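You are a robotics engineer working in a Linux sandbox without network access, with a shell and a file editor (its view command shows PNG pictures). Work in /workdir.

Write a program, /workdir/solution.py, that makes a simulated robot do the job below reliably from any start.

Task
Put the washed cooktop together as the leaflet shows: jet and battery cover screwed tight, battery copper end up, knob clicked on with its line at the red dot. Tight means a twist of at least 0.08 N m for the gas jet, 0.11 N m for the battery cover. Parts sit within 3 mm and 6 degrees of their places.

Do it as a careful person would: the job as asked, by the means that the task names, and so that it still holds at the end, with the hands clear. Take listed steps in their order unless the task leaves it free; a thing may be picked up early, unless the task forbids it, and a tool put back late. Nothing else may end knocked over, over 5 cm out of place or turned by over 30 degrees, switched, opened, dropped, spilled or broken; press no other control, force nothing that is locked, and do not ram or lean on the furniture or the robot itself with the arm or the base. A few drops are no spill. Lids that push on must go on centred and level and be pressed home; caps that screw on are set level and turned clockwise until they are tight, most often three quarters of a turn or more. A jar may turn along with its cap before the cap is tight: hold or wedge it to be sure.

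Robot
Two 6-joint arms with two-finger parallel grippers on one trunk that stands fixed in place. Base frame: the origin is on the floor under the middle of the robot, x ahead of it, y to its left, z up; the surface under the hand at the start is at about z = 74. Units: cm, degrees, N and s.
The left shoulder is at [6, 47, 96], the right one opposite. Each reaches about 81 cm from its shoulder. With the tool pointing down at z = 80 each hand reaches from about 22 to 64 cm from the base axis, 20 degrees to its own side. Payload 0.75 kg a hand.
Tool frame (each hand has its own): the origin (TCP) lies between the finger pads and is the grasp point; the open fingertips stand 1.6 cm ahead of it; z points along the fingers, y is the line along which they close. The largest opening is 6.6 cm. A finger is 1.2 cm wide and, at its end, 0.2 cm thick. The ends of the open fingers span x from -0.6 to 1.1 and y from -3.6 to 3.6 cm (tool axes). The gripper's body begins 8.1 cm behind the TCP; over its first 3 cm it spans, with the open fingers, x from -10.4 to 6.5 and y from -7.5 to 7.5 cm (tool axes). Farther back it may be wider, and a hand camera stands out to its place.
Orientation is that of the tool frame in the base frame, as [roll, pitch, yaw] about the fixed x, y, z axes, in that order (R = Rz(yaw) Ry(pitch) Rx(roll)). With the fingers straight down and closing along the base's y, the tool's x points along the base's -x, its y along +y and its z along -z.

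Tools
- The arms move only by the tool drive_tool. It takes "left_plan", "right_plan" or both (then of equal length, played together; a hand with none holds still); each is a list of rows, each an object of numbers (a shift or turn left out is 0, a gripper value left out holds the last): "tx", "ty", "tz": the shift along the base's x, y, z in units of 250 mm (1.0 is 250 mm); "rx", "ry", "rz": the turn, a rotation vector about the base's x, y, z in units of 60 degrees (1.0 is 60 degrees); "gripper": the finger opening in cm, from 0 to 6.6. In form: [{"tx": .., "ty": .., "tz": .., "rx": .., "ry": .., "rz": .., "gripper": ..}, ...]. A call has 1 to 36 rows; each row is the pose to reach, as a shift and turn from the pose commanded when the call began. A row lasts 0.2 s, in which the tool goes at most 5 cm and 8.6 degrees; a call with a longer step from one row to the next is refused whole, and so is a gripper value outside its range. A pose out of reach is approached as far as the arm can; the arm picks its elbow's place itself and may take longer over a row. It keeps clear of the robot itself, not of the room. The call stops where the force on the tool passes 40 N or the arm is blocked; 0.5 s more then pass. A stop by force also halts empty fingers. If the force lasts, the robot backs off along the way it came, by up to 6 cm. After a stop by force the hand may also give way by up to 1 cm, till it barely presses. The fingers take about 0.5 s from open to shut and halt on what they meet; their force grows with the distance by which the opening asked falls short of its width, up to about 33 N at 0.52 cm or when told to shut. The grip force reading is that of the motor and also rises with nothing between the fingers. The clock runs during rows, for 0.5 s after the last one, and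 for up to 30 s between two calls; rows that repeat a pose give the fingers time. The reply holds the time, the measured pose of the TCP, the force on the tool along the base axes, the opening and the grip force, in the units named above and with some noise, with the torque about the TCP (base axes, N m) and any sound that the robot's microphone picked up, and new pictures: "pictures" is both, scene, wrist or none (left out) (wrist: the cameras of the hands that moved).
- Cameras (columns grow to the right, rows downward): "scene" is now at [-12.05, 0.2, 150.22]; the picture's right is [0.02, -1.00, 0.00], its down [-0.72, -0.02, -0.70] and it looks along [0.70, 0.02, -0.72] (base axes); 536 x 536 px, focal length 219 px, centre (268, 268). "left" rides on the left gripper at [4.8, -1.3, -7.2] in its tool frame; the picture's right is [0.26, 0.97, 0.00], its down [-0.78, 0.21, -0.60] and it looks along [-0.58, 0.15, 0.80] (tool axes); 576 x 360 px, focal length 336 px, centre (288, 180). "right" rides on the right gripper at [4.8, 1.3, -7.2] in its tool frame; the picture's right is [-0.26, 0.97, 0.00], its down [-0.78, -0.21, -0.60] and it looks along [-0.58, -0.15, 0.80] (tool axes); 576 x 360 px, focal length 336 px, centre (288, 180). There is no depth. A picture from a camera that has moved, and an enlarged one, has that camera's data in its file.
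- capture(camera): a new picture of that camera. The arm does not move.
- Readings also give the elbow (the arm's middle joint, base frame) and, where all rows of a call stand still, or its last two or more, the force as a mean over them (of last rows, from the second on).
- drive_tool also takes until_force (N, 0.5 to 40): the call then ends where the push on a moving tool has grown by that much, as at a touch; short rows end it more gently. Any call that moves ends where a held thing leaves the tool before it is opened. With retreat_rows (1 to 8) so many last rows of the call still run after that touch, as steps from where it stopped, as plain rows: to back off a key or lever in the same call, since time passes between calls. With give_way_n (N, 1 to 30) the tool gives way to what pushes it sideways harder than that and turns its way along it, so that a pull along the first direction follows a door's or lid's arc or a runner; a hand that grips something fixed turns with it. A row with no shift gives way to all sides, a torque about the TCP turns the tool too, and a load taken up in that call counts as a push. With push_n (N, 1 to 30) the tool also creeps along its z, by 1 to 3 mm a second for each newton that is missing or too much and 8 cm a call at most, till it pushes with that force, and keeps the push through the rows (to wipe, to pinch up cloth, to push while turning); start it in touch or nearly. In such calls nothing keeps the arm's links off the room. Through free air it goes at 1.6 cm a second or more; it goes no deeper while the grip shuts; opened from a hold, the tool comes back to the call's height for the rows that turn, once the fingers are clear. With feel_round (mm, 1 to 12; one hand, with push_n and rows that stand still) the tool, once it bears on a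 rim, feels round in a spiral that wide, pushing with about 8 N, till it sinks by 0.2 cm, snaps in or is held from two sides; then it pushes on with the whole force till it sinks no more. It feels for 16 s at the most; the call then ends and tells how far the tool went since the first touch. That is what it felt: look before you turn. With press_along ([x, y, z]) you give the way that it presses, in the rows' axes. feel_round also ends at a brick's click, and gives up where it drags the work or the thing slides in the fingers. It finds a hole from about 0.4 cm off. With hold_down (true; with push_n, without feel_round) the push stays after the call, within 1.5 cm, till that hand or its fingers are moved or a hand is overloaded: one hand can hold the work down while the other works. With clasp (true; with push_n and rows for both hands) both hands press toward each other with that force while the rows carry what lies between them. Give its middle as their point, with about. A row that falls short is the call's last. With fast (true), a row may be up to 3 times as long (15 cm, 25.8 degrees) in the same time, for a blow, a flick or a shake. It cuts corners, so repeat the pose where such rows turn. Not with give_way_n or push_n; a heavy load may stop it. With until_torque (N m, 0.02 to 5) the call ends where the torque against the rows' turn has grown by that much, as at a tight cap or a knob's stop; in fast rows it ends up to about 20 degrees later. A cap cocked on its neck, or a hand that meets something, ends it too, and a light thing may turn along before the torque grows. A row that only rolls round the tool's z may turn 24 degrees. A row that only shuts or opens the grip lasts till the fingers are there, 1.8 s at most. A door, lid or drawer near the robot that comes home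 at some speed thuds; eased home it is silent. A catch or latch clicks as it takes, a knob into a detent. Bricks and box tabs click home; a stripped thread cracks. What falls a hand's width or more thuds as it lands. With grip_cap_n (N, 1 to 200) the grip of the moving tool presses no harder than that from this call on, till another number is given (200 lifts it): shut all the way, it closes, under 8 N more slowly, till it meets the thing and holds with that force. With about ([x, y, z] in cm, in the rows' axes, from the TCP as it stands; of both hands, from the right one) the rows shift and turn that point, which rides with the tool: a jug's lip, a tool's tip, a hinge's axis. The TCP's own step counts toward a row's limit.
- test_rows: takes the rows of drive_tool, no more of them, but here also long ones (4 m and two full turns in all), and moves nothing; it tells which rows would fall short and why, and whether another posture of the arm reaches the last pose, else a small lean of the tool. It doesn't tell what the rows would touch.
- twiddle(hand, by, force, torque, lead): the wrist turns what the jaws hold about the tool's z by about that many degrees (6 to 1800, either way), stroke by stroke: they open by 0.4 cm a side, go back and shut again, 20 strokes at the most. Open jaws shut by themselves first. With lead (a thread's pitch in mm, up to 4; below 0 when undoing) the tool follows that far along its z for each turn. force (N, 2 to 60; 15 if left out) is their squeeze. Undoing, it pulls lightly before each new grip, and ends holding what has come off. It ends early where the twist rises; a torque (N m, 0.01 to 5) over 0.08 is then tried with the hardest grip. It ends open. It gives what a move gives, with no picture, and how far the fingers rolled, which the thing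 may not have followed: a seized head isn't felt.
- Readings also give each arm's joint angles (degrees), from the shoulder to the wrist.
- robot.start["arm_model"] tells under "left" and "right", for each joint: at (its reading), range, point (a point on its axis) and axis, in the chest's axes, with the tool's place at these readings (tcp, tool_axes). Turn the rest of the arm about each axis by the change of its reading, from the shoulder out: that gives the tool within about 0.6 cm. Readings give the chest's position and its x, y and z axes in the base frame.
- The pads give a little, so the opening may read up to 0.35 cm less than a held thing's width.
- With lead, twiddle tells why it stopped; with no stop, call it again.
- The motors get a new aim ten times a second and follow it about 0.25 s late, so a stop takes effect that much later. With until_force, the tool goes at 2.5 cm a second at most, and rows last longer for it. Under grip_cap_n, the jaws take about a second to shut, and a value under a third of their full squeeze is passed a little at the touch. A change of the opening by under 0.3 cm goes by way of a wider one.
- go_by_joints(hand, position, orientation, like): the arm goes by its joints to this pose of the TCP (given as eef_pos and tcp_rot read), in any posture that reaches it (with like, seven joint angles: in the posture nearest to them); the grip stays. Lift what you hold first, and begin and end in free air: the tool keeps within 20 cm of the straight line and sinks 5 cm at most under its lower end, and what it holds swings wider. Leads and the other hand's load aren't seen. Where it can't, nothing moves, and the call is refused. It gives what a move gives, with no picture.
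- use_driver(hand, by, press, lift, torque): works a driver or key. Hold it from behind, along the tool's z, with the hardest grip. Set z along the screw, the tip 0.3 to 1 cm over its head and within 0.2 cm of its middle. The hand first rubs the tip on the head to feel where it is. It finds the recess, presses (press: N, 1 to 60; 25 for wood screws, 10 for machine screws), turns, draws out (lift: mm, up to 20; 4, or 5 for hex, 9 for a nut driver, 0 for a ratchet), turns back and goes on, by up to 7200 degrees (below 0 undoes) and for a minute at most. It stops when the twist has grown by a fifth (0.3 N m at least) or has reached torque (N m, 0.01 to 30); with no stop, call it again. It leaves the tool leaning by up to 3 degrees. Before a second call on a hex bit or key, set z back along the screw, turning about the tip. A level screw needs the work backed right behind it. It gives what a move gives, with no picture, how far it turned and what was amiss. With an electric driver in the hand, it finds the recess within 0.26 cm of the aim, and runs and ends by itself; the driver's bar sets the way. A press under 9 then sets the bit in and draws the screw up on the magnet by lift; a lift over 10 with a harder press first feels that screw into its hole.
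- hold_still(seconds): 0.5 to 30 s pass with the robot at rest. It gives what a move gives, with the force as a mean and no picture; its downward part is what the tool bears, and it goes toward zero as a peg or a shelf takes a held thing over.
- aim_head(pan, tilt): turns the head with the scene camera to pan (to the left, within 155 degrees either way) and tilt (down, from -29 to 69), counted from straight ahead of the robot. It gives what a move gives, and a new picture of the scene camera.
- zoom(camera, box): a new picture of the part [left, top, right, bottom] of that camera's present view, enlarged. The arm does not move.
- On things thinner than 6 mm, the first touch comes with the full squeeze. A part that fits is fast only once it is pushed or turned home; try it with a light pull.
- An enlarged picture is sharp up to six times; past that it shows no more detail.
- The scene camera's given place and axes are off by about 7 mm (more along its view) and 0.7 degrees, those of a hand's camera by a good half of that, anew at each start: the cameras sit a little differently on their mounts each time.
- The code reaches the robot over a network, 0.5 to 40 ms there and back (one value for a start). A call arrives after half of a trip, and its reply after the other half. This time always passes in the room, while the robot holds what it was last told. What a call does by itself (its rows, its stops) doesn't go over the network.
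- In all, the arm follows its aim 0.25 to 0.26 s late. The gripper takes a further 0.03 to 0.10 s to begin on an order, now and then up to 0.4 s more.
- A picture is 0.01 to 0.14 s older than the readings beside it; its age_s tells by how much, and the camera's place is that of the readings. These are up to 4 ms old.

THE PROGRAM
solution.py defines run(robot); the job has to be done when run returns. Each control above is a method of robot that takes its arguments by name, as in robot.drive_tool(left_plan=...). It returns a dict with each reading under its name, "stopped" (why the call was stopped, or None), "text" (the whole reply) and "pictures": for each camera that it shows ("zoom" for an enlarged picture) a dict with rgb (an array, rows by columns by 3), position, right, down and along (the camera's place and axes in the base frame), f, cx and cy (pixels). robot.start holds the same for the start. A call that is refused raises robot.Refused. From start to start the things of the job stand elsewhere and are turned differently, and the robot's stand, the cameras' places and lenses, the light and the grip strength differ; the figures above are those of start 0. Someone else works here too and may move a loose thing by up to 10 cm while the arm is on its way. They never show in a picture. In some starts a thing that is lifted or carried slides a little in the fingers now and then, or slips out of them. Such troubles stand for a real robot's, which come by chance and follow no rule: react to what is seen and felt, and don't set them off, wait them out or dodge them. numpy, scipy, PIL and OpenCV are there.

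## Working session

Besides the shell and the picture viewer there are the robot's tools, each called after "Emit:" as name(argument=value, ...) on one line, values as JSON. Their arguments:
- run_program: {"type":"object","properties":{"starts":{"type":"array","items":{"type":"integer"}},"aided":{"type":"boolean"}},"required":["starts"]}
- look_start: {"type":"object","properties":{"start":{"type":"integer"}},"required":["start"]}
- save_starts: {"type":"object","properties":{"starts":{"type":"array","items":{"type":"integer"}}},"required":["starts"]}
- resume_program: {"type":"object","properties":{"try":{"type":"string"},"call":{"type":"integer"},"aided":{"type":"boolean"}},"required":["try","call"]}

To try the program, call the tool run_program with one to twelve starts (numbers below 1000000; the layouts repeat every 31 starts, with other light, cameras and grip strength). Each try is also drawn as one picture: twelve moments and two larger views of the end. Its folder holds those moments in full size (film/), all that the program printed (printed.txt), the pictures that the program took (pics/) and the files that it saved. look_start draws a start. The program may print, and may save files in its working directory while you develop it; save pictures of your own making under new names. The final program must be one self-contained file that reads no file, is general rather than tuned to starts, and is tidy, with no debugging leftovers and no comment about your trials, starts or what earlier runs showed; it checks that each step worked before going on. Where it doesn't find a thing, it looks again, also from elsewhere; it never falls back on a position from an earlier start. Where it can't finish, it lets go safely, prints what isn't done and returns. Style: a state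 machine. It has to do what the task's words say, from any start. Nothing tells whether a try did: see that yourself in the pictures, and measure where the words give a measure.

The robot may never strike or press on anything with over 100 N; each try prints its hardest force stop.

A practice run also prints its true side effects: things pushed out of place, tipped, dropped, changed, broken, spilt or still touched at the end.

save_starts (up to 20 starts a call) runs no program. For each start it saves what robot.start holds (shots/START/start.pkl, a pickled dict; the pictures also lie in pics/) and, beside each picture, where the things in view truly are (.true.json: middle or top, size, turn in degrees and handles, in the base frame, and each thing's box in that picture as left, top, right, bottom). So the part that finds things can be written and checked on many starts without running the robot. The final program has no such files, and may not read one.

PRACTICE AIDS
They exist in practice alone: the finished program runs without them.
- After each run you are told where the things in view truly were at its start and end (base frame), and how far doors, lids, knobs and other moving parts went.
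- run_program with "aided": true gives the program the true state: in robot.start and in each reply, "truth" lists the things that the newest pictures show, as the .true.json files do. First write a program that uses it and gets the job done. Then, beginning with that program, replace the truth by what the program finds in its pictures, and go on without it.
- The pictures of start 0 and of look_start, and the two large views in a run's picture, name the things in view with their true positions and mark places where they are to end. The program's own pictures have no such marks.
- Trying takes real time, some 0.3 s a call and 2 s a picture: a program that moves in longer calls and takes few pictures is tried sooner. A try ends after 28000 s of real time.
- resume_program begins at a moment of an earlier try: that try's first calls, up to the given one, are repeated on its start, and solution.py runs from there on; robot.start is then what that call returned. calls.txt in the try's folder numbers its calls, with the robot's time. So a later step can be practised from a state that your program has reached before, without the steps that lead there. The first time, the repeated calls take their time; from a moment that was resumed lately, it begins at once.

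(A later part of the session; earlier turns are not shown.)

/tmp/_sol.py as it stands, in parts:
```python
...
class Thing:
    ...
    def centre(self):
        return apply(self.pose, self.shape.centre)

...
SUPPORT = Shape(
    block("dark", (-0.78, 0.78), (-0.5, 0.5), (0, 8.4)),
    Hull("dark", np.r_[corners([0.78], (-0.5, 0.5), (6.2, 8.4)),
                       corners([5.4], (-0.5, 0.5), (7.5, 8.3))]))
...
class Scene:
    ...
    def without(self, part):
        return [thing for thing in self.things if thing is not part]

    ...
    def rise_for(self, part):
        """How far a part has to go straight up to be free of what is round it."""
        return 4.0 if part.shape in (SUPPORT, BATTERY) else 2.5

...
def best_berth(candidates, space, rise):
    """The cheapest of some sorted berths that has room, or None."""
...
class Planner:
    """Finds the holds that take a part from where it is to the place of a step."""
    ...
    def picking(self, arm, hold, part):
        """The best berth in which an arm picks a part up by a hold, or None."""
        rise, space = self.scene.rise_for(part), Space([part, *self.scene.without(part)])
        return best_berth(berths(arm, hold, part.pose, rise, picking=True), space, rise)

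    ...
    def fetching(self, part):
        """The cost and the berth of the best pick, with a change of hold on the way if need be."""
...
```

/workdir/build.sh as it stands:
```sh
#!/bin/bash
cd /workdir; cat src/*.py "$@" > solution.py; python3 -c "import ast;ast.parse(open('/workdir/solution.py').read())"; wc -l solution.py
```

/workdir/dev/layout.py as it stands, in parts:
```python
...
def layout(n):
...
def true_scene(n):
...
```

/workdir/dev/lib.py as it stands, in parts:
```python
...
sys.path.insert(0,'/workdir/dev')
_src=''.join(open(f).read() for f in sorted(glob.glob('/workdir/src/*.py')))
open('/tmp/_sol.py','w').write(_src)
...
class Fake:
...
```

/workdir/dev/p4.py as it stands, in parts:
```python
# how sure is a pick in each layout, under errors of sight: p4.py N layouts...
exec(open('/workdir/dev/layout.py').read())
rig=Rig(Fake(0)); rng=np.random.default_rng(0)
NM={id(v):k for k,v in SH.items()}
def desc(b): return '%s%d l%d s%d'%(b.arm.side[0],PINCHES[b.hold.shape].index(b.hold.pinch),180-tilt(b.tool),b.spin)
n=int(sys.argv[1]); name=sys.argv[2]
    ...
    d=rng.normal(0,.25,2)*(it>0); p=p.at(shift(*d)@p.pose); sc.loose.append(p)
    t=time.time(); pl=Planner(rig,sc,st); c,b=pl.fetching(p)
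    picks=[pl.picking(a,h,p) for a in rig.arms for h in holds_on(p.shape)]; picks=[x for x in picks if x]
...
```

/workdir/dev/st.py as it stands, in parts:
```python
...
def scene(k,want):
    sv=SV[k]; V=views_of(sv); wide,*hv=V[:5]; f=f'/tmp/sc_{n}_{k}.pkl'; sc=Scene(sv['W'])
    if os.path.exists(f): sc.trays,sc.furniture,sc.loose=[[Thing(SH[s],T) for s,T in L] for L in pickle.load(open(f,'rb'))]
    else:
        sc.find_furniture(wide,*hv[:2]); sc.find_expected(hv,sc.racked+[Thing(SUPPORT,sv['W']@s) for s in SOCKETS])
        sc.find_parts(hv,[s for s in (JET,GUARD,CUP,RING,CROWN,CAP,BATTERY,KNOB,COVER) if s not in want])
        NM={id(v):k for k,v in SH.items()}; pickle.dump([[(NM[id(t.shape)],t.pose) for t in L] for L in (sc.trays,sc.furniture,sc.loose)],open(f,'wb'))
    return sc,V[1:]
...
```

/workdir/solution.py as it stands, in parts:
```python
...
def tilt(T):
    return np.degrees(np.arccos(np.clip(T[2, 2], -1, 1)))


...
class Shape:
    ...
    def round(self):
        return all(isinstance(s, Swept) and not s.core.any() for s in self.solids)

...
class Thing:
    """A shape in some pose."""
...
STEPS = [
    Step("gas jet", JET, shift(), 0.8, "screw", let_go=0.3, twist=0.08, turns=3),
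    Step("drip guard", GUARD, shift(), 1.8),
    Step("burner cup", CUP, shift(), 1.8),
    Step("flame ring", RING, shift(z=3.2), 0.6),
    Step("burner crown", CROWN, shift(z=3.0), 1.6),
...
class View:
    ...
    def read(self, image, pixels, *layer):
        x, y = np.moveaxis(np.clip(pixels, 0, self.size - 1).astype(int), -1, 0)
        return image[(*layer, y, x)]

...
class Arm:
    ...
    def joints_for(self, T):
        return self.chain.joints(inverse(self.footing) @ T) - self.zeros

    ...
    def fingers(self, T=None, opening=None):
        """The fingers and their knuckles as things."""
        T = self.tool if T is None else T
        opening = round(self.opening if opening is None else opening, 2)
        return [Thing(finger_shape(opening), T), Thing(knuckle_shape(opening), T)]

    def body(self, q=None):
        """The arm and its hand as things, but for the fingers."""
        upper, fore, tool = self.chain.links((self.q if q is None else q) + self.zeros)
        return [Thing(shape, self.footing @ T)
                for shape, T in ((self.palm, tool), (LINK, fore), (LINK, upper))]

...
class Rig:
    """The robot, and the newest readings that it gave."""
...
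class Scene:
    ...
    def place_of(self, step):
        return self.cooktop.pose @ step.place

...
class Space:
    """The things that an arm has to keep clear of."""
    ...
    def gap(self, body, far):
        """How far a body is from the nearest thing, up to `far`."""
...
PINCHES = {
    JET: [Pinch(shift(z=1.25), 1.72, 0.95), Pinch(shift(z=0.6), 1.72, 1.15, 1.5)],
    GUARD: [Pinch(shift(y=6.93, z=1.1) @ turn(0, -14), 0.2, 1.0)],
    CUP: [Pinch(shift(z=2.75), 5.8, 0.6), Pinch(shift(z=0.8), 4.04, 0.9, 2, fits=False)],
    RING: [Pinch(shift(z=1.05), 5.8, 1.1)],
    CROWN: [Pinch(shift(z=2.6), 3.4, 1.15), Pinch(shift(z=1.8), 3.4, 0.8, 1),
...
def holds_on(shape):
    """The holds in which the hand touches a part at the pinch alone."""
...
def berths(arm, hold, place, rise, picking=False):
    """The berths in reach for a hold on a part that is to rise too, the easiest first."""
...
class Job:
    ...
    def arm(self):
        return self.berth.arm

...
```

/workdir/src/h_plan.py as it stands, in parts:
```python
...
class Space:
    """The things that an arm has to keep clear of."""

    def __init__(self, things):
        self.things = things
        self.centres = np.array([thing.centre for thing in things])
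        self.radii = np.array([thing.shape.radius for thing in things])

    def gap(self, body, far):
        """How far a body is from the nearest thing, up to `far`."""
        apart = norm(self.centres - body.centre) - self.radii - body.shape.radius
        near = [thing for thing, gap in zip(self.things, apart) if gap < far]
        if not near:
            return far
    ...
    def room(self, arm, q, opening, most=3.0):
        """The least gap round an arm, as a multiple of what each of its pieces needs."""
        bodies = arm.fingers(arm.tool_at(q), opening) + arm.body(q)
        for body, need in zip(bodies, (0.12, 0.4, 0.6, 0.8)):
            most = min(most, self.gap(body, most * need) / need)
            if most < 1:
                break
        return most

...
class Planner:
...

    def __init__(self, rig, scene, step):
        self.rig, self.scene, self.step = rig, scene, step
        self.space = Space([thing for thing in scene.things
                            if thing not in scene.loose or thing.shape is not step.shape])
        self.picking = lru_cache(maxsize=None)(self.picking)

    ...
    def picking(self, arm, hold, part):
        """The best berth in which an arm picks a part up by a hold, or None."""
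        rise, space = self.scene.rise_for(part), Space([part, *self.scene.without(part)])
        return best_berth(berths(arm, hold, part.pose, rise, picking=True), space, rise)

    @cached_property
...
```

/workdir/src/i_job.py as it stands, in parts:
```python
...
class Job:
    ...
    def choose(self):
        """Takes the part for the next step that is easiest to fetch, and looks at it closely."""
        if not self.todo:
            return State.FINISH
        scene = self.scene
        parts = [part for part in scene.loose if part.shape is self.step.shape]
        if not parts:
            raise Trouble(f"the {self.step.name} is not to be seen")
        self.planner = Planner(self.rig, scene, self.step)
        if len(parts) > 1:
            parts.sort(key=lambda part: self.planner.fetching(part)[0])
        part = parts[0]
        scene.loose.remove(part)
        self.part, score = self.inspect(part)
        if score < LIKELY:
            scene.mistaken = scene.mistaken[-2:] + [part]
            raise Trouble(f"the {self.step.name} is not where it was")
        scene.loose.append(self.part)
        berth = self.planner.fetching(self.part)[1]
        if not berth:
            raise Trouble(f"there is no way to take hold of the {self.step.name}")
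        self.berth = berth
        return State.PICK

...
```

```bash
cd /workdir && grep -n "def find_furniture" -A32 solution.py; grep -n "def look_closer" -A28 solution.py; grep -n "^CAP = \|^TRAY\|^RACK_TRAY\|^LEAFLET\|^COOKTOP_FOOT\|^TABLE =" -A5 solution.py; grep -n "def rests" -A32 solution.py
```

```text
1373:    def find_furniture(self, wide, left, right):
1374-        """Finds the trays, the leaflet and the wall in the head's views."""
1375-        on_table = shift(z=-PLATE_HEIGHT) @ self.cooktop.pose
1376-        self.trays, self.furniture = [], self.furniture[:2]
1377-
1378-        def find(view, shape, round_about, reach, yaws, least):
1379-            place = on_table @ shift(*round_about)
1380-            fit = find_on_level(view, shape, place, reach, yaws, self.things)
1381-            return [Thing(shape, fit.pose)] if fit.agreement > least else []
1382-
1383-        self.trays += find(left, TRAY, (-4, 31), (12, 10), steps(15, 2.5), 0.4)
1384-        self.trays += find(right, RACK_TRAY, (-4, -31), (12, 10), steps(15, 2.5), 0.4)
1385-        self.furniture += find(wide, LEAFLET, (24, 0), (14, 14), steps(24, 2), 0.6)
1386-        for edge in find(wide, TABLE_EDGE, (15, -66), (0, 12), steps(9, 1), 0.4):
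1387-            self.furniture.append(Thing(WALL, edge.pose @ shift(y=3)))
1388-
1389-    @property
1390-    def racked(self):
1391-        """The pan supports as they would stand in their rack."""
1392-        racks = [tray.pose for tray in self.trays if tray.shape is RACK_TRAY]
1393-        return [Thing(SUPPORT, rack @ slot) for rack, slot in product(racks, RACK_SLOTS)]
1394-
1395-    def find_expected(self, views, guesses):
1396-        """Adds those of some guessed parts that the views bear out."""
1397-        reach, spread = (0.4, 0.4, 0), (0.3, 0.3, 0.01, 1, 1, 2)
1398-        for guess in guesses:
1399-            rest = [other for other in guesses if norm(other.centre - guess.centre) > 2]
1400-            if self.has_room_for(guess, self.mistaken, 1.0):
1401-                matches = [snap([view], [guess], self.things + rest, reach, spread, step=0.3)
1402-                           for view in views]
1403-                part, score = max(matches, key=lambda match: match[1])
1404-                self.loose += [part] if score > CLEAR - 0.1 else []
1405-
1340:    def look_closer(self, views, part):
1341-        """A part as close views show it, and how well; it may lie otherwise than was thought."""
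1342-        shape, others, matches = part.shape, self.without(part), []
1343-        floor = np.r_[part.centre[:2], self.floor(part.centre)]
1344-
1345-        def consider(guess, reach, unusual=False):
1346-            thing, score = confirm(views, guess, others, (reach, reach, 0), LYING_LOOSE)
1347-            score -= doubt(thing, others) + 0.04 * (unusual or tilt(thing.pose) > 40)
1348-            matches.append((thing, score))
1349-            matches.sort(key=lambda match: -match[1])
1350-
1351-        consider(part, 1.0)
1352-        for rest in shape.rests:
1353-            if matches[0][1] < CLEAR or shape in (CAP, KNOB) and tilt(rest) < 40:
1354-                guesses = resting(shape, rest, floor)
1355-                consider(snap(views, guesses, others, (1, 1, 0), LYING_LOOSE)[0], 0.6)
1356-        if matches[0][1] < CLEAR:
1357-            consider(self.hunt(views, shape, others, part.centre)[0], 0.2, unusual=True)
1358-        part, score = matches[0]
1359-        if shape is RING and tilt(part.pose) > 90:      # it is the same either way up
1360-            part = upended(part)
1361-        return part, score
1362-
1363-    def find_cooktop(self, view, others=()):
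1364-        """Follows the cooktop, with what is fitted to it; tells whether it has been moved."""
1365-        old = self.cooktop.pose
1366-        fit = find_on_level(view, COOKTOP, old, (11, 11), steps(9, 3), [*self.fitted, *others])
1367-        moved = fit.agreement > 0.6 and norm(difference(fit.pose, old) / (1, 1, 1, 4, 4, 4)) > 0.15
1368-        if moved:
317:COOKTOP_FOOT = Shape(block("red", (-17.5, 10.5), (-11.5, 11.5), (-PLATE_HEIGHT, -2.8)))
318-
319-# Each part's frame lies in the middle of its foot, with z up when it is in its place.
320-JET = Shape(Swept("brass", [(0, 0), (0.89, 0), (0.89, 1.6), (0, 2.04)], sides=24))
321-GUARD = Shape(Swept("dark", [(2.76, 0), (6.8, 0), (7.2, 1.7), (7.0, 1.7), (6.6, 0.2), (2.76, 0.2)],
322-                    sides=48))
--
327:CAP = Shape(Swept("dark", [(0, 0), (0.48, 0), (0.48, 0.7), (1.9, 0.7), (1.9, 1.6), (1.1, 1.74),
328-                           (0, 1.8)]))
329-SUPPORT = Shape(
330-    block("dark", (-0.78, 0.78), (-0.5, 0.5), (0, 8.4)),
331-    Hull("dark", np.r_[corners([0.78], (-0.5, 0.5), (6.2, 8.4)),
332-                       corners([5.4], (-0.5, 0.5), (7.5, 8.3))]))
--
341:TRAY_RIM = Swept("cream", [(1.7, 0), (2.1, 0), (2.3, 1.6), (2.0, 1.6), (1.7, TRAY_FLOOR)],
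342-                 core=(13.7, 13.2))
343:TRAY_BOTTOM = Hull("cream", [(*corner[:2] * 1.01, z) for corner in TRAY_RIM.vertices[:32]
344-                             for z in (0.01, TRAY_FLOOR)])
345-RACK_SLOTS = [shift(-10.5 + 6 * (k % 3), 4.5 - 13 * (k // 3), TRAY_FLOOR) @ turn(2, 90)
346-              for k in range(5)]
347:TRAY = Shape(TRAY_RIM, TRAY_BOTTOM)
348:RACK_TRAY = Shape(
349-    *TRAY.solids,
350-    tube("grey", 0.85, 1.3, TRAY_FLOOR, 2.3, shift(2.4, -8.4), sides=16),
351-    tube("grey", 0.6, 1.25, TRAY_FLOOR, 1.5, shift(9.6, 9.0), sides=16),
352-    *[tube("grey", 0.62, 0.92, 0, 3.0, at, sides=4, core=(0.3, 0)) for at in RACK_SLOTS])
353:LEAFLET = Shape(Hull("paper", np.r_[corners((0, 0.3), (-21.2, 21.2), [0]),
354-                                    corners((15.6, 15.9), (-21.2, 21.2), [25.8])]))
355:TABLE = Shape(block("wood", (15, 130), (-100, 100), (-5, 0)))
356-TABLE_EDGE = Shape(block("wood", (-35, 35), (0, 3), (-0.01, 0)))
357-WALL = Shape(block("grey", (-90, 70), (-10, 0), (0, 90)))
358-
359-
360-# ---------------------------------------------------------------- the robot's own shape
222:    def rests(self):
223-        """The poses in which the body can lie on the level z = 0, but for a turn about z."""
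224-        weight = self.vertices[self.faces].mean(1).T @ self.areas / self.areas.sum()
225-        planes, rests = ConvexHull(self.vertices.round(3)).equations, [np.eye(4)]
226-        heights = -planes[:, 3] - planes[:, :3] @ weight
227-        for plane, height in sorted(zip(planes, heights), key=lambda pair: pair[1]):
228-            down, apart = plane[:3], np.arccos(np.clip(planes[:, :3] @ plane[:3], -1, 1))
229-            if heights[apart < np.radians(14)].min() < height - 0.01:
230-                continue
231-            if (planes @ np.r_[weight + height * down, 1]).max() > 2e-3:
232-                continue
233-            if self.round:
234-                down = np.array([norm(down[:2]), 0, down[2]])
235-            if all(rest[2, :3] @ down > -0.95 for rest in rests):
236-                turned = Rotation.align_vectors([-UP], [down])[0].as_matrix()
237-                rests.append(pose(turned, (0, 0, -plane[3])))
238-        return rests
239-
240-    def distance(self, points, far):
241-        """How far each point is outside the body; `far` stands for anything farther."""
242-        gaps = np.full(len(points), float(far))
243-        for solid, (low, high) in zip(self.solids, self.boxes):
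244-            near = ((points > low - far) & (points < high + far)).all(1)
245-            if near.any():
246-                gaps[near] = np.minimum(gaps[near], solid.distance(points[near]))
247-        return gaps
248-
249-
250-@dataclass(eq=False, frozen=True)
251-class Thing:
252-    """A shape in some pose."""
253-    shape: Shape
254-    pose: np.ndarray
```

```bash
cd /workdir && cat > dev/p5.py <<'EOF'
exec(open('/workdir/dev/layout.py').read())
rig=Rig(Fake(0))
NM={id(v):k for k,v in SH.items()}
def desc(b): return '%s%d l%d s%d'%(b.arm.side[0],PINCHES[b.hold.shape].index(b.hold.pinch),180-tilt(b.tool),b.spin)
n=int(sys.argv[1]); name=sys.argv[2]
k=[i for i,s in enumerate(STEPS) if s.shape is SH[name]][0]; st=STEPS[k]
sc=true_scene(n)
for s in STEPS[:k]:
    P=[p for p in sc.loose if p.shape is s.shape]
    if P: sc.loose.remove(P[0])
    sc.fitted.append(Thing(s.shape,sc.place_of(s)))
p=[p for p in sc.loose if p.shape is st.shape][0]
print(p.pose, len(holds_on(p.shape)))
space=Space(sc.things); out=[]
for a in rig.arms:
    for h in holds_on(p.shape):
        for b in berths(a,h,p.pose,2.5,True):
            q=a.joints_for(b.tool); bodies=a.fingers(b.tool,h.opening)+a.body(q)
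            g=[space.gap(body,3*need)/need for body,need in zip(bodies,(0.12,0.4,0.6,0.8))]
            out.append((min(g),b,bodies,g,q))
out.sort(key=lambda o:-o[0])
for m,b,bodies,g,q in out[:25]:
    print('%.2f'%m,desc(b),'hold lean %d'%(180-tilt(b.hold.tool)),'cost %.1f'%b.cost,np.array(g),q.round(),[[(NM.get(id(t.shape),'?'),float(round(Space([t]).gap(body,3),2))) for t in sc.things if Space([t]).gap(body,3)<.4] for body in bodies])
EOF
python3 dev/p5.py 27 cap; grep -n "^def finger_shape" -B3 -A25 solution.py
```

```text
[[  0.22  -0.97   0.11  67.2 ]
 [  0.87   0.24   0.43 -18.9 ]
 [ -0.44   0.     0.9   74.21]
 [  0.     0.     0.     1.  ]] 120
0.90 r0 l52 s350 hold lean 78 cost 1.5 [0.9  3.   1.35 3.  ] [ 14.  65.  55.  65.  41. -99.] [[('rack_tray', 0.11), ('table', 0.29)], [], [], [], [('trunk', -4.46)]]
0.83 r0 l46 s350 hold lean 72 cost 1.4 [0.83 3.   3.   3.  ] [ 16.  65.  52.  53.  42. -87.] [[('rack_tray', 0.1), ('table', 0.28)], [], [], [], [('trunk', -4.46)]]
0.72 r0 l24 s160 hold lean 48 cost 2.2 [0.72 2.31 3.   3.  ] [ 23.  68.  37.   8.  52. 139.] [[('rack_tray', 0.09), ('table', 0.27)], [], [], [], [('trunk', -4.47)]]
0.50 r1 l52 s350 hold lean 78 cost 2.2 [0.5  2.76 1.08 3.  ] [  14.   65.   55.   66.   41. -100.] [[('rack_tray', 0.06), ('table', 0.12)], [], [], [], [('trunk', -4.46)]]
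0.39 r0 l40 s350 hold lean 65 cost 1.5 [0.39 3.   3.   3.  ] [ 17.  66.  47.  41.  44. -76.] [[('rack_tray', 0.05), ('table', 0.29)], [], [], [], [('trunk', -4.45)]]
0.31 r0 l36 s160 hold lean 59 cost 1.1 [0.31 3.   2.54 3.  ] [ 20.  61.  55.  27.  34. 121.] [[('rack_tray', 0.04), ('table', 0.25)], [], [], [], [('trunk', -4.49)]]
0.30 r0 l30 s160 hold lean 54 cost 1.4 [0.3 3.  3.  3. ] [ 22.  63.  48.  16.  42. 132.] [[('rack_tray', 0.04), ('table', 0.26)], [], [], [], [('trunk', -4.47)]]
0.27 r1 l30 s160 hold lean 54 cost 2.1 [0.27 3.   3.   3.  ] [ 22.  63.  48.  16.  41. 132.] [[('rack_tray', 0.03), ('table', 0.12)], [], [], [], [('trunk', -4.47)]]
0.22 r0 l24 s340 hold lean 48 cost 2.9 [0.22 1.39 3.   3.  ] [ 23.  69.  34.   8.  53. -40.] [[('rack_tray', 0.03), ('table', 0.18)], [], [], [], [('trunk', -4.42)]]
0.19 r0 l41 s160 hold lean 66 cost 0.9 [0.19 3.   2.05 3.  ] [ 19.  60.  60.  43.  29. 106.] [[('rack_tray', 0.02), ('table', 0.26)], [], [], [], [('trunk', -4.5)]]
0.16 r1 l24 s160 hold lean 48 cost 2.9 [0.16 2.64 3.   3.  ] [ 23.  67.  38.   8.  51. 139.] [[('rack_tray', 0.02), ('table', 0.14)], [], [], [], [('trunk', -4.49)]]
0.09 r0 l27 s150 hold lean 48 cost 1.6 [0.09 0.09 2.76 3.  ] [ 25.  64.  46.  -1.  42. 155.] [[('rack_tray', 0.01), ('table', 0.1)], [('cooktop', 0.03)], [], [], [('trunk', -4.47)]]
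0.04 r0 l30 s340 hold lean 54 cost 1.2 [0.04 2.86 3.   3.  ] [ 22.  64.  46.  15.  43. -47.] [[('rack_tray', 0.0), ('table', 0.15)], [], [], [], [('trunk', -4.47)]]
-0.05 r1 l46 s350 hold lean 72 cost 2.1 [-0.05  3.    2.92  3.  ] [ 16.  65.  52.  53.  41. -88.] [[('rack_tray', -0.01), ('table', 0.13)], [], [], [], [('trunk', -4.46)]]
-0.18 r0 l58 s350 hold lean 83 cost 1.7 [ 0.92  1.53 -0.18  3.  ] [  13.   66.   57.   77.   43. -110.] [[('rack_tray', 0.11), ('table', 0.3)], [], [('rack_tray', -0.11), ('table', 0.12)], [], [('trunk', -4.45)]]
-0.20 r1 l58 s350 hold lean 83 cost 2.4 [ 1.04  1.1  -0.2   3.  ] [  13.   66.   57.   77.   43. -111.] [[('rack_tray', 0.13), ('table', 0.13)], [], [('rack_tray', -0.12), ('table', -0.05), ('knob', 0.39)], [], [('trunk', -4.45)]]
-0.21 r0 l36 s340 hold lean 60 cost 0.9 [-0.21  3.    2.77  3.  ] [ 21.  62.  53.  26.  35. -58.] [[('rack_tray', -0.02), ('table', 0.13)], [], [], [], [('trunk', -4.49)]]
-0.22 r0 l34 s350 hold lean 60 cost 1.9 [-0.22  3.    3.    3.  ] [ 18.  68.  40.  30.  49. -65.] [[('rack_tray', -0.03), ('table', 0.31)], [], [], [], [('trunk', -4.47)]]
-0.33 r0 l47 s160 hold lean 71 cost 1.0 [-0.33  3.   -0.3   3.  ] [18. 60. 64. 62. 26. 86.] [[('rack_tray', -0.04), ('table', 0.27)], [], [('rack_tray', -0.18), ('table', 0.19)], [], [('trunk', -4.49)]]
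-0.37 r1 l36 s160 hold lean 59 cost 1.8 [-0.37  3.    2.54  3.  ] [ 20.  61.  55.  27.  33. 121.] [[('rack_tray', -0.04), ('table', 0.11)], [], [], [], [('trunk', -4.49)]]
-0.41 r0 l41 s340 hold lean 65 cost 0.9 [-0.41  3.    2.1   3.  ] [ 19.  60.  59.  41.  29. -73.] [[('rack_tray', -0.05), ('table', 0.11)], [], [], [], [('trunk', -4.5)]]
-0.43 r0 l34 s170 hold lean 59 cost 1.8 [-0.43  3.    3.    3.  ] [ 18.  67.  42.  30.  49. 114.] [[('rack_tray', -0.05)], [], [], [], [('trunk', -4.49)]]
-0.53 r0 l33 s150 hold lean 54 cost 1.1 [-0.53  1.3   1.56  3.  ] [ 24.  60.  55.   4.  31. 149.] [[('rack_tray', -0.06), ('table', 0.09)], [], [], [], [('trunk', -4.5)]]
-0.58 r0 l47 s340 hold lean 72 cost 1.0 [-0.58  3.    2.04  3.  ] [ 18.  60.  63.  60.  27. -92.] [[('rack_tray', -0.07), ('table', 0.11)], [], [], [], [('trunk', -4.49)]]
-0.58 r0 l40 s170 hold lean 66 cost 1.5 [-0.58  3.    2.95  3.  ] [ 17.  65.  48.  41.  44. 103.] [[('rack_tray', -0.07)], [], [], [], [('trunk', -4.45)]]
368-
369-
370-@lru_cache(maxsize=None)
371:def finger_shape(opening):
372-    return Shape(*[Hull("dark", np.r_[finger_section(1.6, opening, side),
373-                                      finger_section(-4.2, opening, side)]) for side in (-1, 1)])
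374-
375-
376-@lru_cache(maxsize=None)
377-def knuckle_shape(opening):
378-    ys = np.array([0.3, 3.0]) + opening / 2
379-    return Shape(*[Hull("dark", np.r_[finger_section(-3.4, opening, side),
380-                                      corners((-2.8, 2.8), side * ys, (-5.4, -8.1))])
381-                   for side in (-1, 1)])
382-
383-
384-@lru_cache(maxsize=None)
385-def palm_shape(camera_side):
386-    """The gripper's rail and motor, the hand camera, and the bracket opposite to it."""
387-    return Shape(block("dark", (-3.1, 3.1), (-7.5, 7.5), (-11, -8.1)),
388-                 block("dark", (-3.2, 3.2), (-3.2, 3.2), (-22, -11)),
389-                 block("dark", (4.2, 6.6), np.array([-1.2, 1.2]) + 1.4 * camera_side, (-9.4, -7.3)),
390-                 block("dark", (-10.4, -3), (-2.3, 2.3), (-15, -9.3)))
391-
392-
393-LINK = Shape(rod("dark", 4.5, -2, 32, sides=8))
394-TRUNK = Shape(block("dark", (-30, 19), (-62, 62), (60, 83.5)),
395-              *[rod("dark", 9, 83, 101, shift(6, y), sides=12) for y in (-47, 47)])
396-
```

```bash
cd /workdir && cat dev/ed.py; grep -ln "class Space\|class Planner\|def choose" src/*.py; python3 - <<'EOF'
import glob
def sub(a,b):
    hits=[f for f in glob.glob('/workdir/src/*.py') if a in open(f).read()]
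    assert len(hits)==1,(a,hits)
    s=open(hits[0]).read(); assert s.count(a)==1,a
    open(hits[0],'w').write(s.replace(a,b))
sub('''    """The things that an arm has to keep clear of."""

    def __init__(self, things):
        self.things = things
''','''    """The things that an arm has to keep clear of; `leeway` comes off the gaps that it needs."""

    def __init__(self, things, leeway=0.0):
        self.things, self.leeway = things, leeway
''')
sub('''            most = min(most, self.gap(body, most * need) / need)
''','''            most = min(most, (self.gap(body, most * need) + self.leeway) / need)
''')
sub('''    def __init__(self, rig, scene, step):
        self.rig, self.scene, self.step = rig, scene, step
''','''    def __init__(self, rig, scene, step, leeway=0.0):
        self.rig, self.scene, self.step = rig, scene, step
        self.leeway = leeway    # how much nearer than usual the hand may come to things in a pick
''')
sub('''        rise, space = self.scene.rise_for(part), Space([part, *self.scene.without(part)])
        return best_berth(berths(arm, hold, part.pose, rise, picking=True), space, rise)
''','''        rise = self.scene.rise_for(part)
        space = Space([part, *self.scene.without(part)], self.leeway)
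        return best_berth(berths(arm, hold, part.pose, rise, picking=True), space, rise)
''')
sub('''        berth = self.planner.fetching(self.part)[1]
        if not berth:
''','''        berth = self.planner.fetching(self.part)[1]
        for leeway in (0.1, 0.2):
            berth = berth or Planner(self.rig, scene, self.step, leeway).fetching(self.part)[1]
        if not berth:
''')
EOF
sed -i 's/    t=time.time(); pl=Planner(rig,sc,st); c,b=pl.fetching(p)/    t=time.time()\n    for lw in (0,.1,.2):\n        pl=Planner(rig,sc,st,lw); c,b=pl.fetching(p)\n        if b: break\n    print(lw,end=" ")/' dev/p4.py; python3 dev/p4.py 27 cap 14
cat > dev/p6.py <<'EOF'
exec(open('/workdir/dev/layout.py').read())
rig=Rig(Fake(0)); NM={id(v):k for k,v in SH.items()}
for n in map(int,sys.argv[1:]):
    sc=true_scene(n); out=[]
    for st in STEPS:
        P=[p for p in sc.loose if p.shape is st.shape]
        if P:
            p=P[0]
            if st.shape is not SUPPORT:
                pl=Planner(rig,sc,st); k=0; room=0
                for a in rig.arms:
                    for h in holds_on(p.shape)[::3]:
                        if k<8 and pl.picking(a,h,p): k+=1
                if k<8: out.append((NM[id(st.shape)],k,p.centre.round(1).tolist()))
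            sc.loose.remove(p)
        else: out.append((st.name,'absent'))
        sc.fitted.append(Thing(st.shape,sc.place_of(st)))
    print(n,out,flush=True)
EOF
(OMP_NUM_THREADS=1 timeout 500 python3 dev/p6.py $(seq 0 15) > /tmp/a.txt 2>&1 &  OMP_NUM_THREADS=1 timeout 500 python3 dev/p6.py $(seq 16 30) > /tmp/b.txt 2>&1; wait); cat /tmp/a.txt /tmp/b.txt
```

```text
def sub(p,*pairs):
    p='/workdir/'+p; s=open(p).read()
    for a,b in pairs:
        assert a in s,(p,a)
        s=s.replace(a,b)
    open(p,'w').write(s)
src/h_plan.py
src/i_job.py
0.1 [ 67.3  -18.51  75.02] tilt 26 [ 0. -0.] 2.7 r0 l36 s160 10 7s
[ 20.4   61.19  54.72  26.99  33.75 121.16]
finger [('cooktop', np.float64(2.22)), ('cooktop_foot', np.float64(2.71)), ('rack_tray', np.float64(0.04)), ('table', np.float64(0.25)), ('leaflet', np.float64(0.92)), ('cap', np.float64(0.56))]
knuckle [('cooktop', np.float64(2.18)), ('rack_tray', np.float64(2.4)), ('table', np.float64(2.92)), ('cap', np.float64(2.69))]
palm [('cooktop', np.float64(2.37)), ('rack_tray', np.float64(2.6)), ('support', np.float64(2.19)), ('knob', np.float64(1.53))]
link []
0.1 [ 67.46 -18.49  75.02] tilt 26 [0.16 0.03] 3.0 r0 l30 s160 5 7s
0.1 [ 67.16 -18.42  75.02] tilt 26 [-0.13  0.09] 2.7 r0 l36 s160 6 8s
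0 [ 67.62 -18.28  75.02] tilt 26 [0.33 0.24] 3.9 r0 l34 s170 3 4s
0.1 [ 67.12 -18.83  75.02] tilt 26 [-0.18 -0.32] 3.0 r0 l47 s340 1 7s
0.1 [ 67.14 -18.5   75.02] tilt 26 [-0.16  0.01] 2.8 r0 l30 s160 3 7s
0.1 [ 66.72 -18.57  75.02] tilt 26 [-0.58 -0.05] 2.9 r0 l47 s340 1 7s
0.1 [ 66.98 -18.7   75.02] tilt 26 [-0.31 -0.18] 3.0 r0 l47 s340 1 8s
0.1 [ 67.16 -18.59  75.02] tilt 26 [-0.14 -0.08] 3.4 r0 l24 s160 2 8s
0 [ 67.4  -18.25  75.02] tilt 26 [0.1  0.26] 3.4 r0 l34 s170 2 4s
0 [ 67.26 -18.17  75.02] tilt 26 [-0.03  0.34] 3.5 r0 l34 s170 2 4s
0.1 [ 67.13 -18.43  75.02] tilt 26 [-0.17  0.09] 2.7 r0 l36 s160 6 7s
0 [ 67.52 -18.49  75.02] tilt 26 [0.23 0.02] 3.7 r0 l34 s170 2 3s
0.2 [ 67.11 -18.74  75.02] tilt 26 [-0.19 -0.23] 2.4 r0 l36 s160 16 11s
0 [('jet', 7, [45.4, -43.9, 75.4]), ('cup', 6, [30.0, 16.5, 76.3]), ('ring', 6, [40.2, 21.4, 75.1]), ('cap', 6, [47.9, -25.6, 75.4]), ('cover', 6, [48.9, 48.2, 75.3])]
1 [('jet', 6, [45.6, -51.8, 75.0]), ('cup', 6, [41.0, 25.2, 76.3]), ('ring', 6, [50.0, 21.5, 75.1]), ('cap', 1, [51.7, -17.4, 75.4]), ('battery', 'absent'), ('knob', 3, [78.0, -34.4, 75.4])]
2 [('jet', 6, [40.7, -51.2, 75.0]), ('cup', 6, [56.0, 50.2, 75.9]), ('ring', 6, [41.9, 18.7, 75.1])]
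3 [('jet', 7, [62.6, -43.8, 75.4]), ('cup', 6, [34.9, 50.7, 75.9]), ('ring', 6, [39.2, 28.5, 75.1]), ('cap', 4, [72.7, -32.1, 74.9])]
4 [('jet', 5, [71.0, -37.9, 75.0]), ('cup', 6, [33.0, 20.2, 76.3]), ('ring', 6, [37.1, 40.1, 75.1]), ('cover', 6, [39.3, 47.9, 75.3])]
5 [('jet', 6, [56.0, -54.1, 75.0]), ('cup', 6, [40.9, 18.3, 76.3]), ('ring', 6, [51.1, 21.2, 75.1]), ('cap', 4, [70.5, -28.8, 74.9])]
6 [('jet', 7, [58.9, -41.3, 75.4]), ('cup', 6, [42.0, 21.4, 76.3]), ('ring', 6, [56.7, 22.6, 75.1]), ('cover', 6, [34.2, 48.8, 75.3])]
7 [('jet', 7, [56.1, -45.0, 75.4]), ('cup', 6, [49.4, 21.9, 76.3]), ('ring', 6, [58.2, 21.6, 75.1])]
8 [('jet', 7, [57.3, -51.7, 75.0]), ('cup', 6, [42.5, 18.5, 76.3]), ('ring', 6, [50.4, 20.9, 75.1])]
9 [('jet', 7, [62.3, -50.5, 75.0]), ('cup', 6, [55.4, 20.3, 76.3]), ('ring', 6, [32.3, 51.1, 74.7])]
10 [('jet', 7, [50.1, -51.9, 75.0]), ('cup', 6, [39.9, 27.8, 76.3]), ('ring', 6, [61.3, 27.1, 75.1]), ('cover', 6, [36.6, 38.1, 75.7])]
11 [('jet', 6, [52.4, -48.8, 75.4]), ('cup', 6, [40.0, 37.3, 76.3]), ('ring', 6, [49.6, 16.7, 75.1]), ('battery', 'absent'), ('cover', 6, [33.0, 29.5, 75.7])]
12 [('gas jet', 'absent'), ('cup', 6, [30.7, 21.1, 76.3]), ('ring', 6, [43.2, 22.8, 75.1])]
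13 [('jet', 3, [74.1, -40.4, 75.0]), ('cup', 6, [32.8, 22.7, 76.3]), ('ring', 6, [33.9, 38.6, 75.1]), ('cover', 6, [40.9, 48.3, 75.3])]
14 [('jet', 7, [43.7, -35.9, 75.4]), ('cup', 6, [29.1, 18.9, 76.3]), ('ring', 6, [45.4, 18.8, 75.1])]
15 [('jet', 4, [69.3, -40.2, 75.0]), ('cup', 6, [40.8, 23.0, 76.3]), ('ring', 6, [55.5, 17.3, 75.1]), ('cap', 6, [64.2, -22.8, 75.4]), ('cover', 6, [40.3, 47.5, 75.3])]
16 [('gas jet', 'absent'), ('cup', 6, [44.6, 22.4, 76.3]), ('ring', 5, [61.8, 23.8, 75.1]), ('cover', 6, [35.2, 47.1, 75.3])]
17 [('jet', 7, [58.8, -39.2, 75.4]), ('cup', 6, [36.5, 20.3, 76.3]), ('ring', 6, [55.0, 16.8, 75.1]), ('cap', 2, [68.2, -18.6, 74.9])]
18 [('jet', 7, [50.4, -37.2, 75.4]), ('cup', 6, [33.8, 17.5, 76.3]), ('ring', 6, [48.8, 21.1, 75.1])]
19 [('jet', 5, [69.9, -43.8, 75.0]), ('cup', 6, [36.3, 21.7, 76.3]), ('ring', 6, [58.0, 23.4, 75.1])]
20 [('jet', 7, [50.3, -45.6, 75.4]), ('cup', 7, [34.8, 17.5, 76.3]), ('ring', 6, [45.1, 17.1, 75.1]), ('cap', 6, [73.3, -39.0, 74.9])]
21 [('jet', 5, [69.1, -40.8, 75.0]), ('cup', 6, [38.7, 22.2, 76.3]), ('ring', 6, [54.1, 19.9, 75.1])]
22 [('jet', 5, [65.8, -41.0, 75.0]), ('cup', 6, [37.7, 19.8, 76.3]), ('ring', 6, [48.9, 21.2, 75.1]), ('cover', 6, [44.2, 49.1, 75.3])]
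23 [('gas jet', 'absent'), ('cup', 6, [35.8, 16.4, 76.3]), ('ring', 6, [56.6, 19.2, 75.1]), ('cap', 5, [33.8, -45.8, 75.4]), ('cover', 6, [39.2, 30.4, 75.7])]
24 [('jet', 7, [45.9, -51.6, 75.0]), ('cup', 6, [32.5, 46.8, 75.9]), ('ring', 6, [46.5, 18.8, 75.1])]
25 [('gas jet', 'absent'), ('cup', 6, [35.1, 19.8, 76.3]), ('ring', 6, [50.7, 24.4, 75.1]), ('cover', 6, [40.5, 39.0, 75.7])]
26 [('jet', 5, [70.6, -44.1, 75.0]), ('cup', 6, [51.7, 17.2, 76.3]), ('ring', 5, [61.6, 19.9, 75.1]), ('cover', 6, [36.6, 48.5, 75.3])]
27 [('jet', 6, [55.8, -43.9, 75.4]), ('cup', 6, [38.8, 19.2, 76.3]), ('ring', 6, [48.2, 20.4, 75.1]), ('cap', 0, [67.3, -18.5, 75.0])]
28 [('jet', 4, [54.4, -40.5, 75.4]), ('cup', 6, [42.3, 23.5, 76.3]), ('ring', 6, [54.2, 18.7, 75.1])]
29 [('jet', 7, [56.0, -44.6, 75.4]), ('cup', 6, [48.0, 18.8, 76.3]), ('ring', 6, [58.1, 22.8, 75.1]), ('cover', 6, [41.7, 49.3, 75.3])]
30 [('cup', 6, [42.5, 38.9, 76.3]), ('ring', 6, [56.4, 22.2, 75.1]), ('cover', 6, [35.8, 27.5, 75.7])]
```

```bash
cd /workdir && export OMP_NUM_THREADS=1; (for a in "1 cap" "1 knob"; do echo "== $a"; python3 dev/p4.py $a 10 | grep -v "^finger\|^knuckle\|^palm\|^link\|^\["; done > /tmp/a.txt 2>&1 & for a in "17 cap" "13 jet"; do echo "== $a"; python3 dev/p4.py $a 10 | grep -v "^finger\|^knuckle\|^palm\|^link\|^\["; done > /tmp/b.txt 2>&1; wait); cat /tmp/a.txt /tmp/b.txt; ./build.sh; python3 dev/lint.py; awk 'length>100' solution.py; diff /tmp/solution_034.py solution.py
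```

```text
== 1 cap
0 [ 51.7  -17.41  75.42] tilt 26 [ 0. -0.] 1.8 r0 l3 s0 6 4s
0 [ 51.86 -17.39  75.42] tilt 26 [0.16 0.03] 1.8 r0 l3 s0 5 4s
0 [ 51.57 -17.32  75.42] tilt 26 [-0.13  0.09] 1.7 r0 l3 s0 2 5s
0.1 [ 52.03 -17.18  75.42] tilt 26 [0.33 0.24] 1.7 r0 l3 s0 4 9s
0 [ 51.53 -17.73  75.42] tilt 26 [-0.18 -0.32] 1.8 r0 l9 s180 7 5s
0 [ 51.55 -17.4   75.42] tilt 26 [-0.16  0.01] 1.7 r0 l3 s0 5 5s
0 [ 51.12 -17.47  75.42] tilt 26 [-0.58 -0.05] 1.7 r0 l3 s0 6 4s
0 [ 51.39 -17.6   75.42] tilt 26 [-0.31 -0.18] 1.7 r0 l9 s180 7 4s
0 [ 51.57 -17.49  75.42] tilt 26 [-0.14 -0.08] 1.7 r0 l3 s0 6 4s
0.1 [ 51.81 -17.15  75.42] tilt 26 [0.1  0.26] 1.8 r0 l3 s0 3 8s
== 1 knob
0 [ 78.  -34.4  75.4] tilt 0 [ 0. -0.] 4.0 r1 l48 s-30 12 3s
0 [ 78.16 -34.37  75.4 ] tilt 0 [0.16 0.03] 4.2 r1 l48 s-30 11 3s
0 [ 77.87 -34.31  75.4 ] tilt 0 [-0.13  0.09] 3.9 r1 l48 s-30 14 3s
0 [ 78.33 -34.16  75.4 ] tilt 0 [0.33 0.24] 4.4 r2 l48 s-30 11 3s
0 [ 77.82 -34.72  75.4 ] tilt 0 [-0.18 -0.32] 3.9 r1 l48 s-30 14 3s
0 [ 77.84 -34.39  75.4 ] tilt 0 [-0.16  0.01] 3.9 r1 l48 s-30 14 3s
0 [ 77.42 -34.45  75.4 ] tilt 0 [-0.58 -0.05] 3.5 r0 l54 s-15 14 3s
0 [ 77.69 -34.58  75.4 ] tilt 0 [-0.31 -0.18] 3.9 r1 l48 s-30 13 3s
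0 [ 77.86 -34.48  75.4 ] tilt 0 [-0.14 -0.08] 3.9 r1 l48 s-30 14 3s
0 [ 78.1  -34.14  75.4 ] tilt 0 [0.1  0.26] 4.1 r1 l48 s-30 12 3s
== 17 cap
0 [ 68.2 -18.6  74.9] tilt 0 [ 0. -0.] 1.4 r0 l36 s270 8 4s
0 [ 68.36 -18.57  74.9 ] tilt 0 [0.16 0.03] 1.4 r0 l36 s270 10 4s
0 [ 68.07 -18.51  74.9 ] tilt 0 [-0.13  0.09] 1.5 r0 l36 s270 8 4s
0 [ 68.53 -18.36  74.9 ] tilt 0 [0.33 0.24] 1.3 r0 l42 s270 11 4s
0 [ 68.02 -18.92  74.9 ] tilt 0 [-0.18 -0.32] 1.2 r0 l36 s270 8 3s
0 [ 68.04 -18.59  74.9 ] tilt 0 [-0.16  0.01] 1.4 r0 l36 s270 9 4s
0 [ 67.62 -18.65  74.9 ] tilt 0 [-0.58 -0.05] 1.4 r0 l36 s270 11 4s
0 [ 67.89 -18.78  74.9 ] tilt 0 [-0.31 -0.18] 1.2 r0 l36 s270 10 4s
0 [ 68.06 -18.68  74.9 ] tilt 0 [-0.14 -0.08] 1.3 r0 l36 s270 9 4s
0 [ 68.3  -18.34  74.9 ] tilt 0 [0.1  0.26] 1.5 r0 l42 s270 11 4s
== 13 jet
0 [ 74.1 -40.4  75. ] tilt 0 [ 0. -0.] 2.5 r0 l42 s40 8 3s
0 [ 74.26 -40.37  75.  ] tilt 0 [0.16 0.03] 2.5 r0 l42 s40 8 3s
0 [ 73.97 -40.31  75.  ] tilt 0 [-0.13  0.09] 2.5 r0 l42 s40 8 3s
0 [ 74.43 -40.16  75.  ] tilt 0 [0.33 0.24] 2.5 r0 l42 s20 8 3s
0 [ 73.92 -40.72  75.  ] tilt 0 [-0.18 -0.32] 2.5 r0 l36 s30 8 3s
0 [ 73.94 -40.39  75.  ] tilt 0 [-0.16  0.01] 2.5 r0 l36 s30 8 3s
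0 [ 73.52 -40.45  75.  ] tilt 0 [-0.58 -0.05] 2.4 r0 l36 s30 9 3s
0 [ 73.79 -40.58  75.  ] tilt 0 [-0.31 -0.18] 2.4 r0 l36 s30 8 3s
0 [ 73.96 -40.48  75.  ] tilt 0 [-0.14 -0.08] 2.5 r0 l42 s40 8 3s
0 [ 74.2  -40.14  75.  ] tilt 0 [0.1  0.26] 2.5 r0 l42 s40 8 3s
2449 solution.py
undefined set()
unused ['align', 'check', 'click', 'finish', 'hand_over', 'insert', 'put_down', 'recover', 'start_thread', 'survey', 'tighten']
self attrs missing set()
1431c1431
<     """The things that an arm has to keep clear of."""
---
>     """The things that an arm has to keep clear of; `leeway` comes off the gaps that it needs."""
1433,1434c1433,1434
<     def __init__(self, things):
<         self.things = things
---
>     def __init__(self, things, leeway=0.0):
>         self.things, self.leeway = things, leeway
1451c1451
<             most = min(most, self.gap(body, most * need) / need)
---
>             most = min(most, (self.gap(body, most * need) + self.leeway) / need)
1733c1733
<     def __init__(self, rig, scene, step):
---
>     def __init__(self, rig, scene, step, leeway=0.0):
1734a1735
>         self.leeway = leeway    # how much nearer than usual the hand may come to things in a pick
1751c1752,1753
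<         rise, space = self.scene.rise_for(part), Space([part, *self.scene.without(part)])
---
>         rise = self.scene.rise_for(part)
>         space = Space([part, *self.scene.without(part)], self.leeway)
2259a2262,2263
>         for leeway in (0.1, 0.2):
>             berth = berth or Planner(self.rig, scene, self.step, leeway).fetching(self.part)[1]
```

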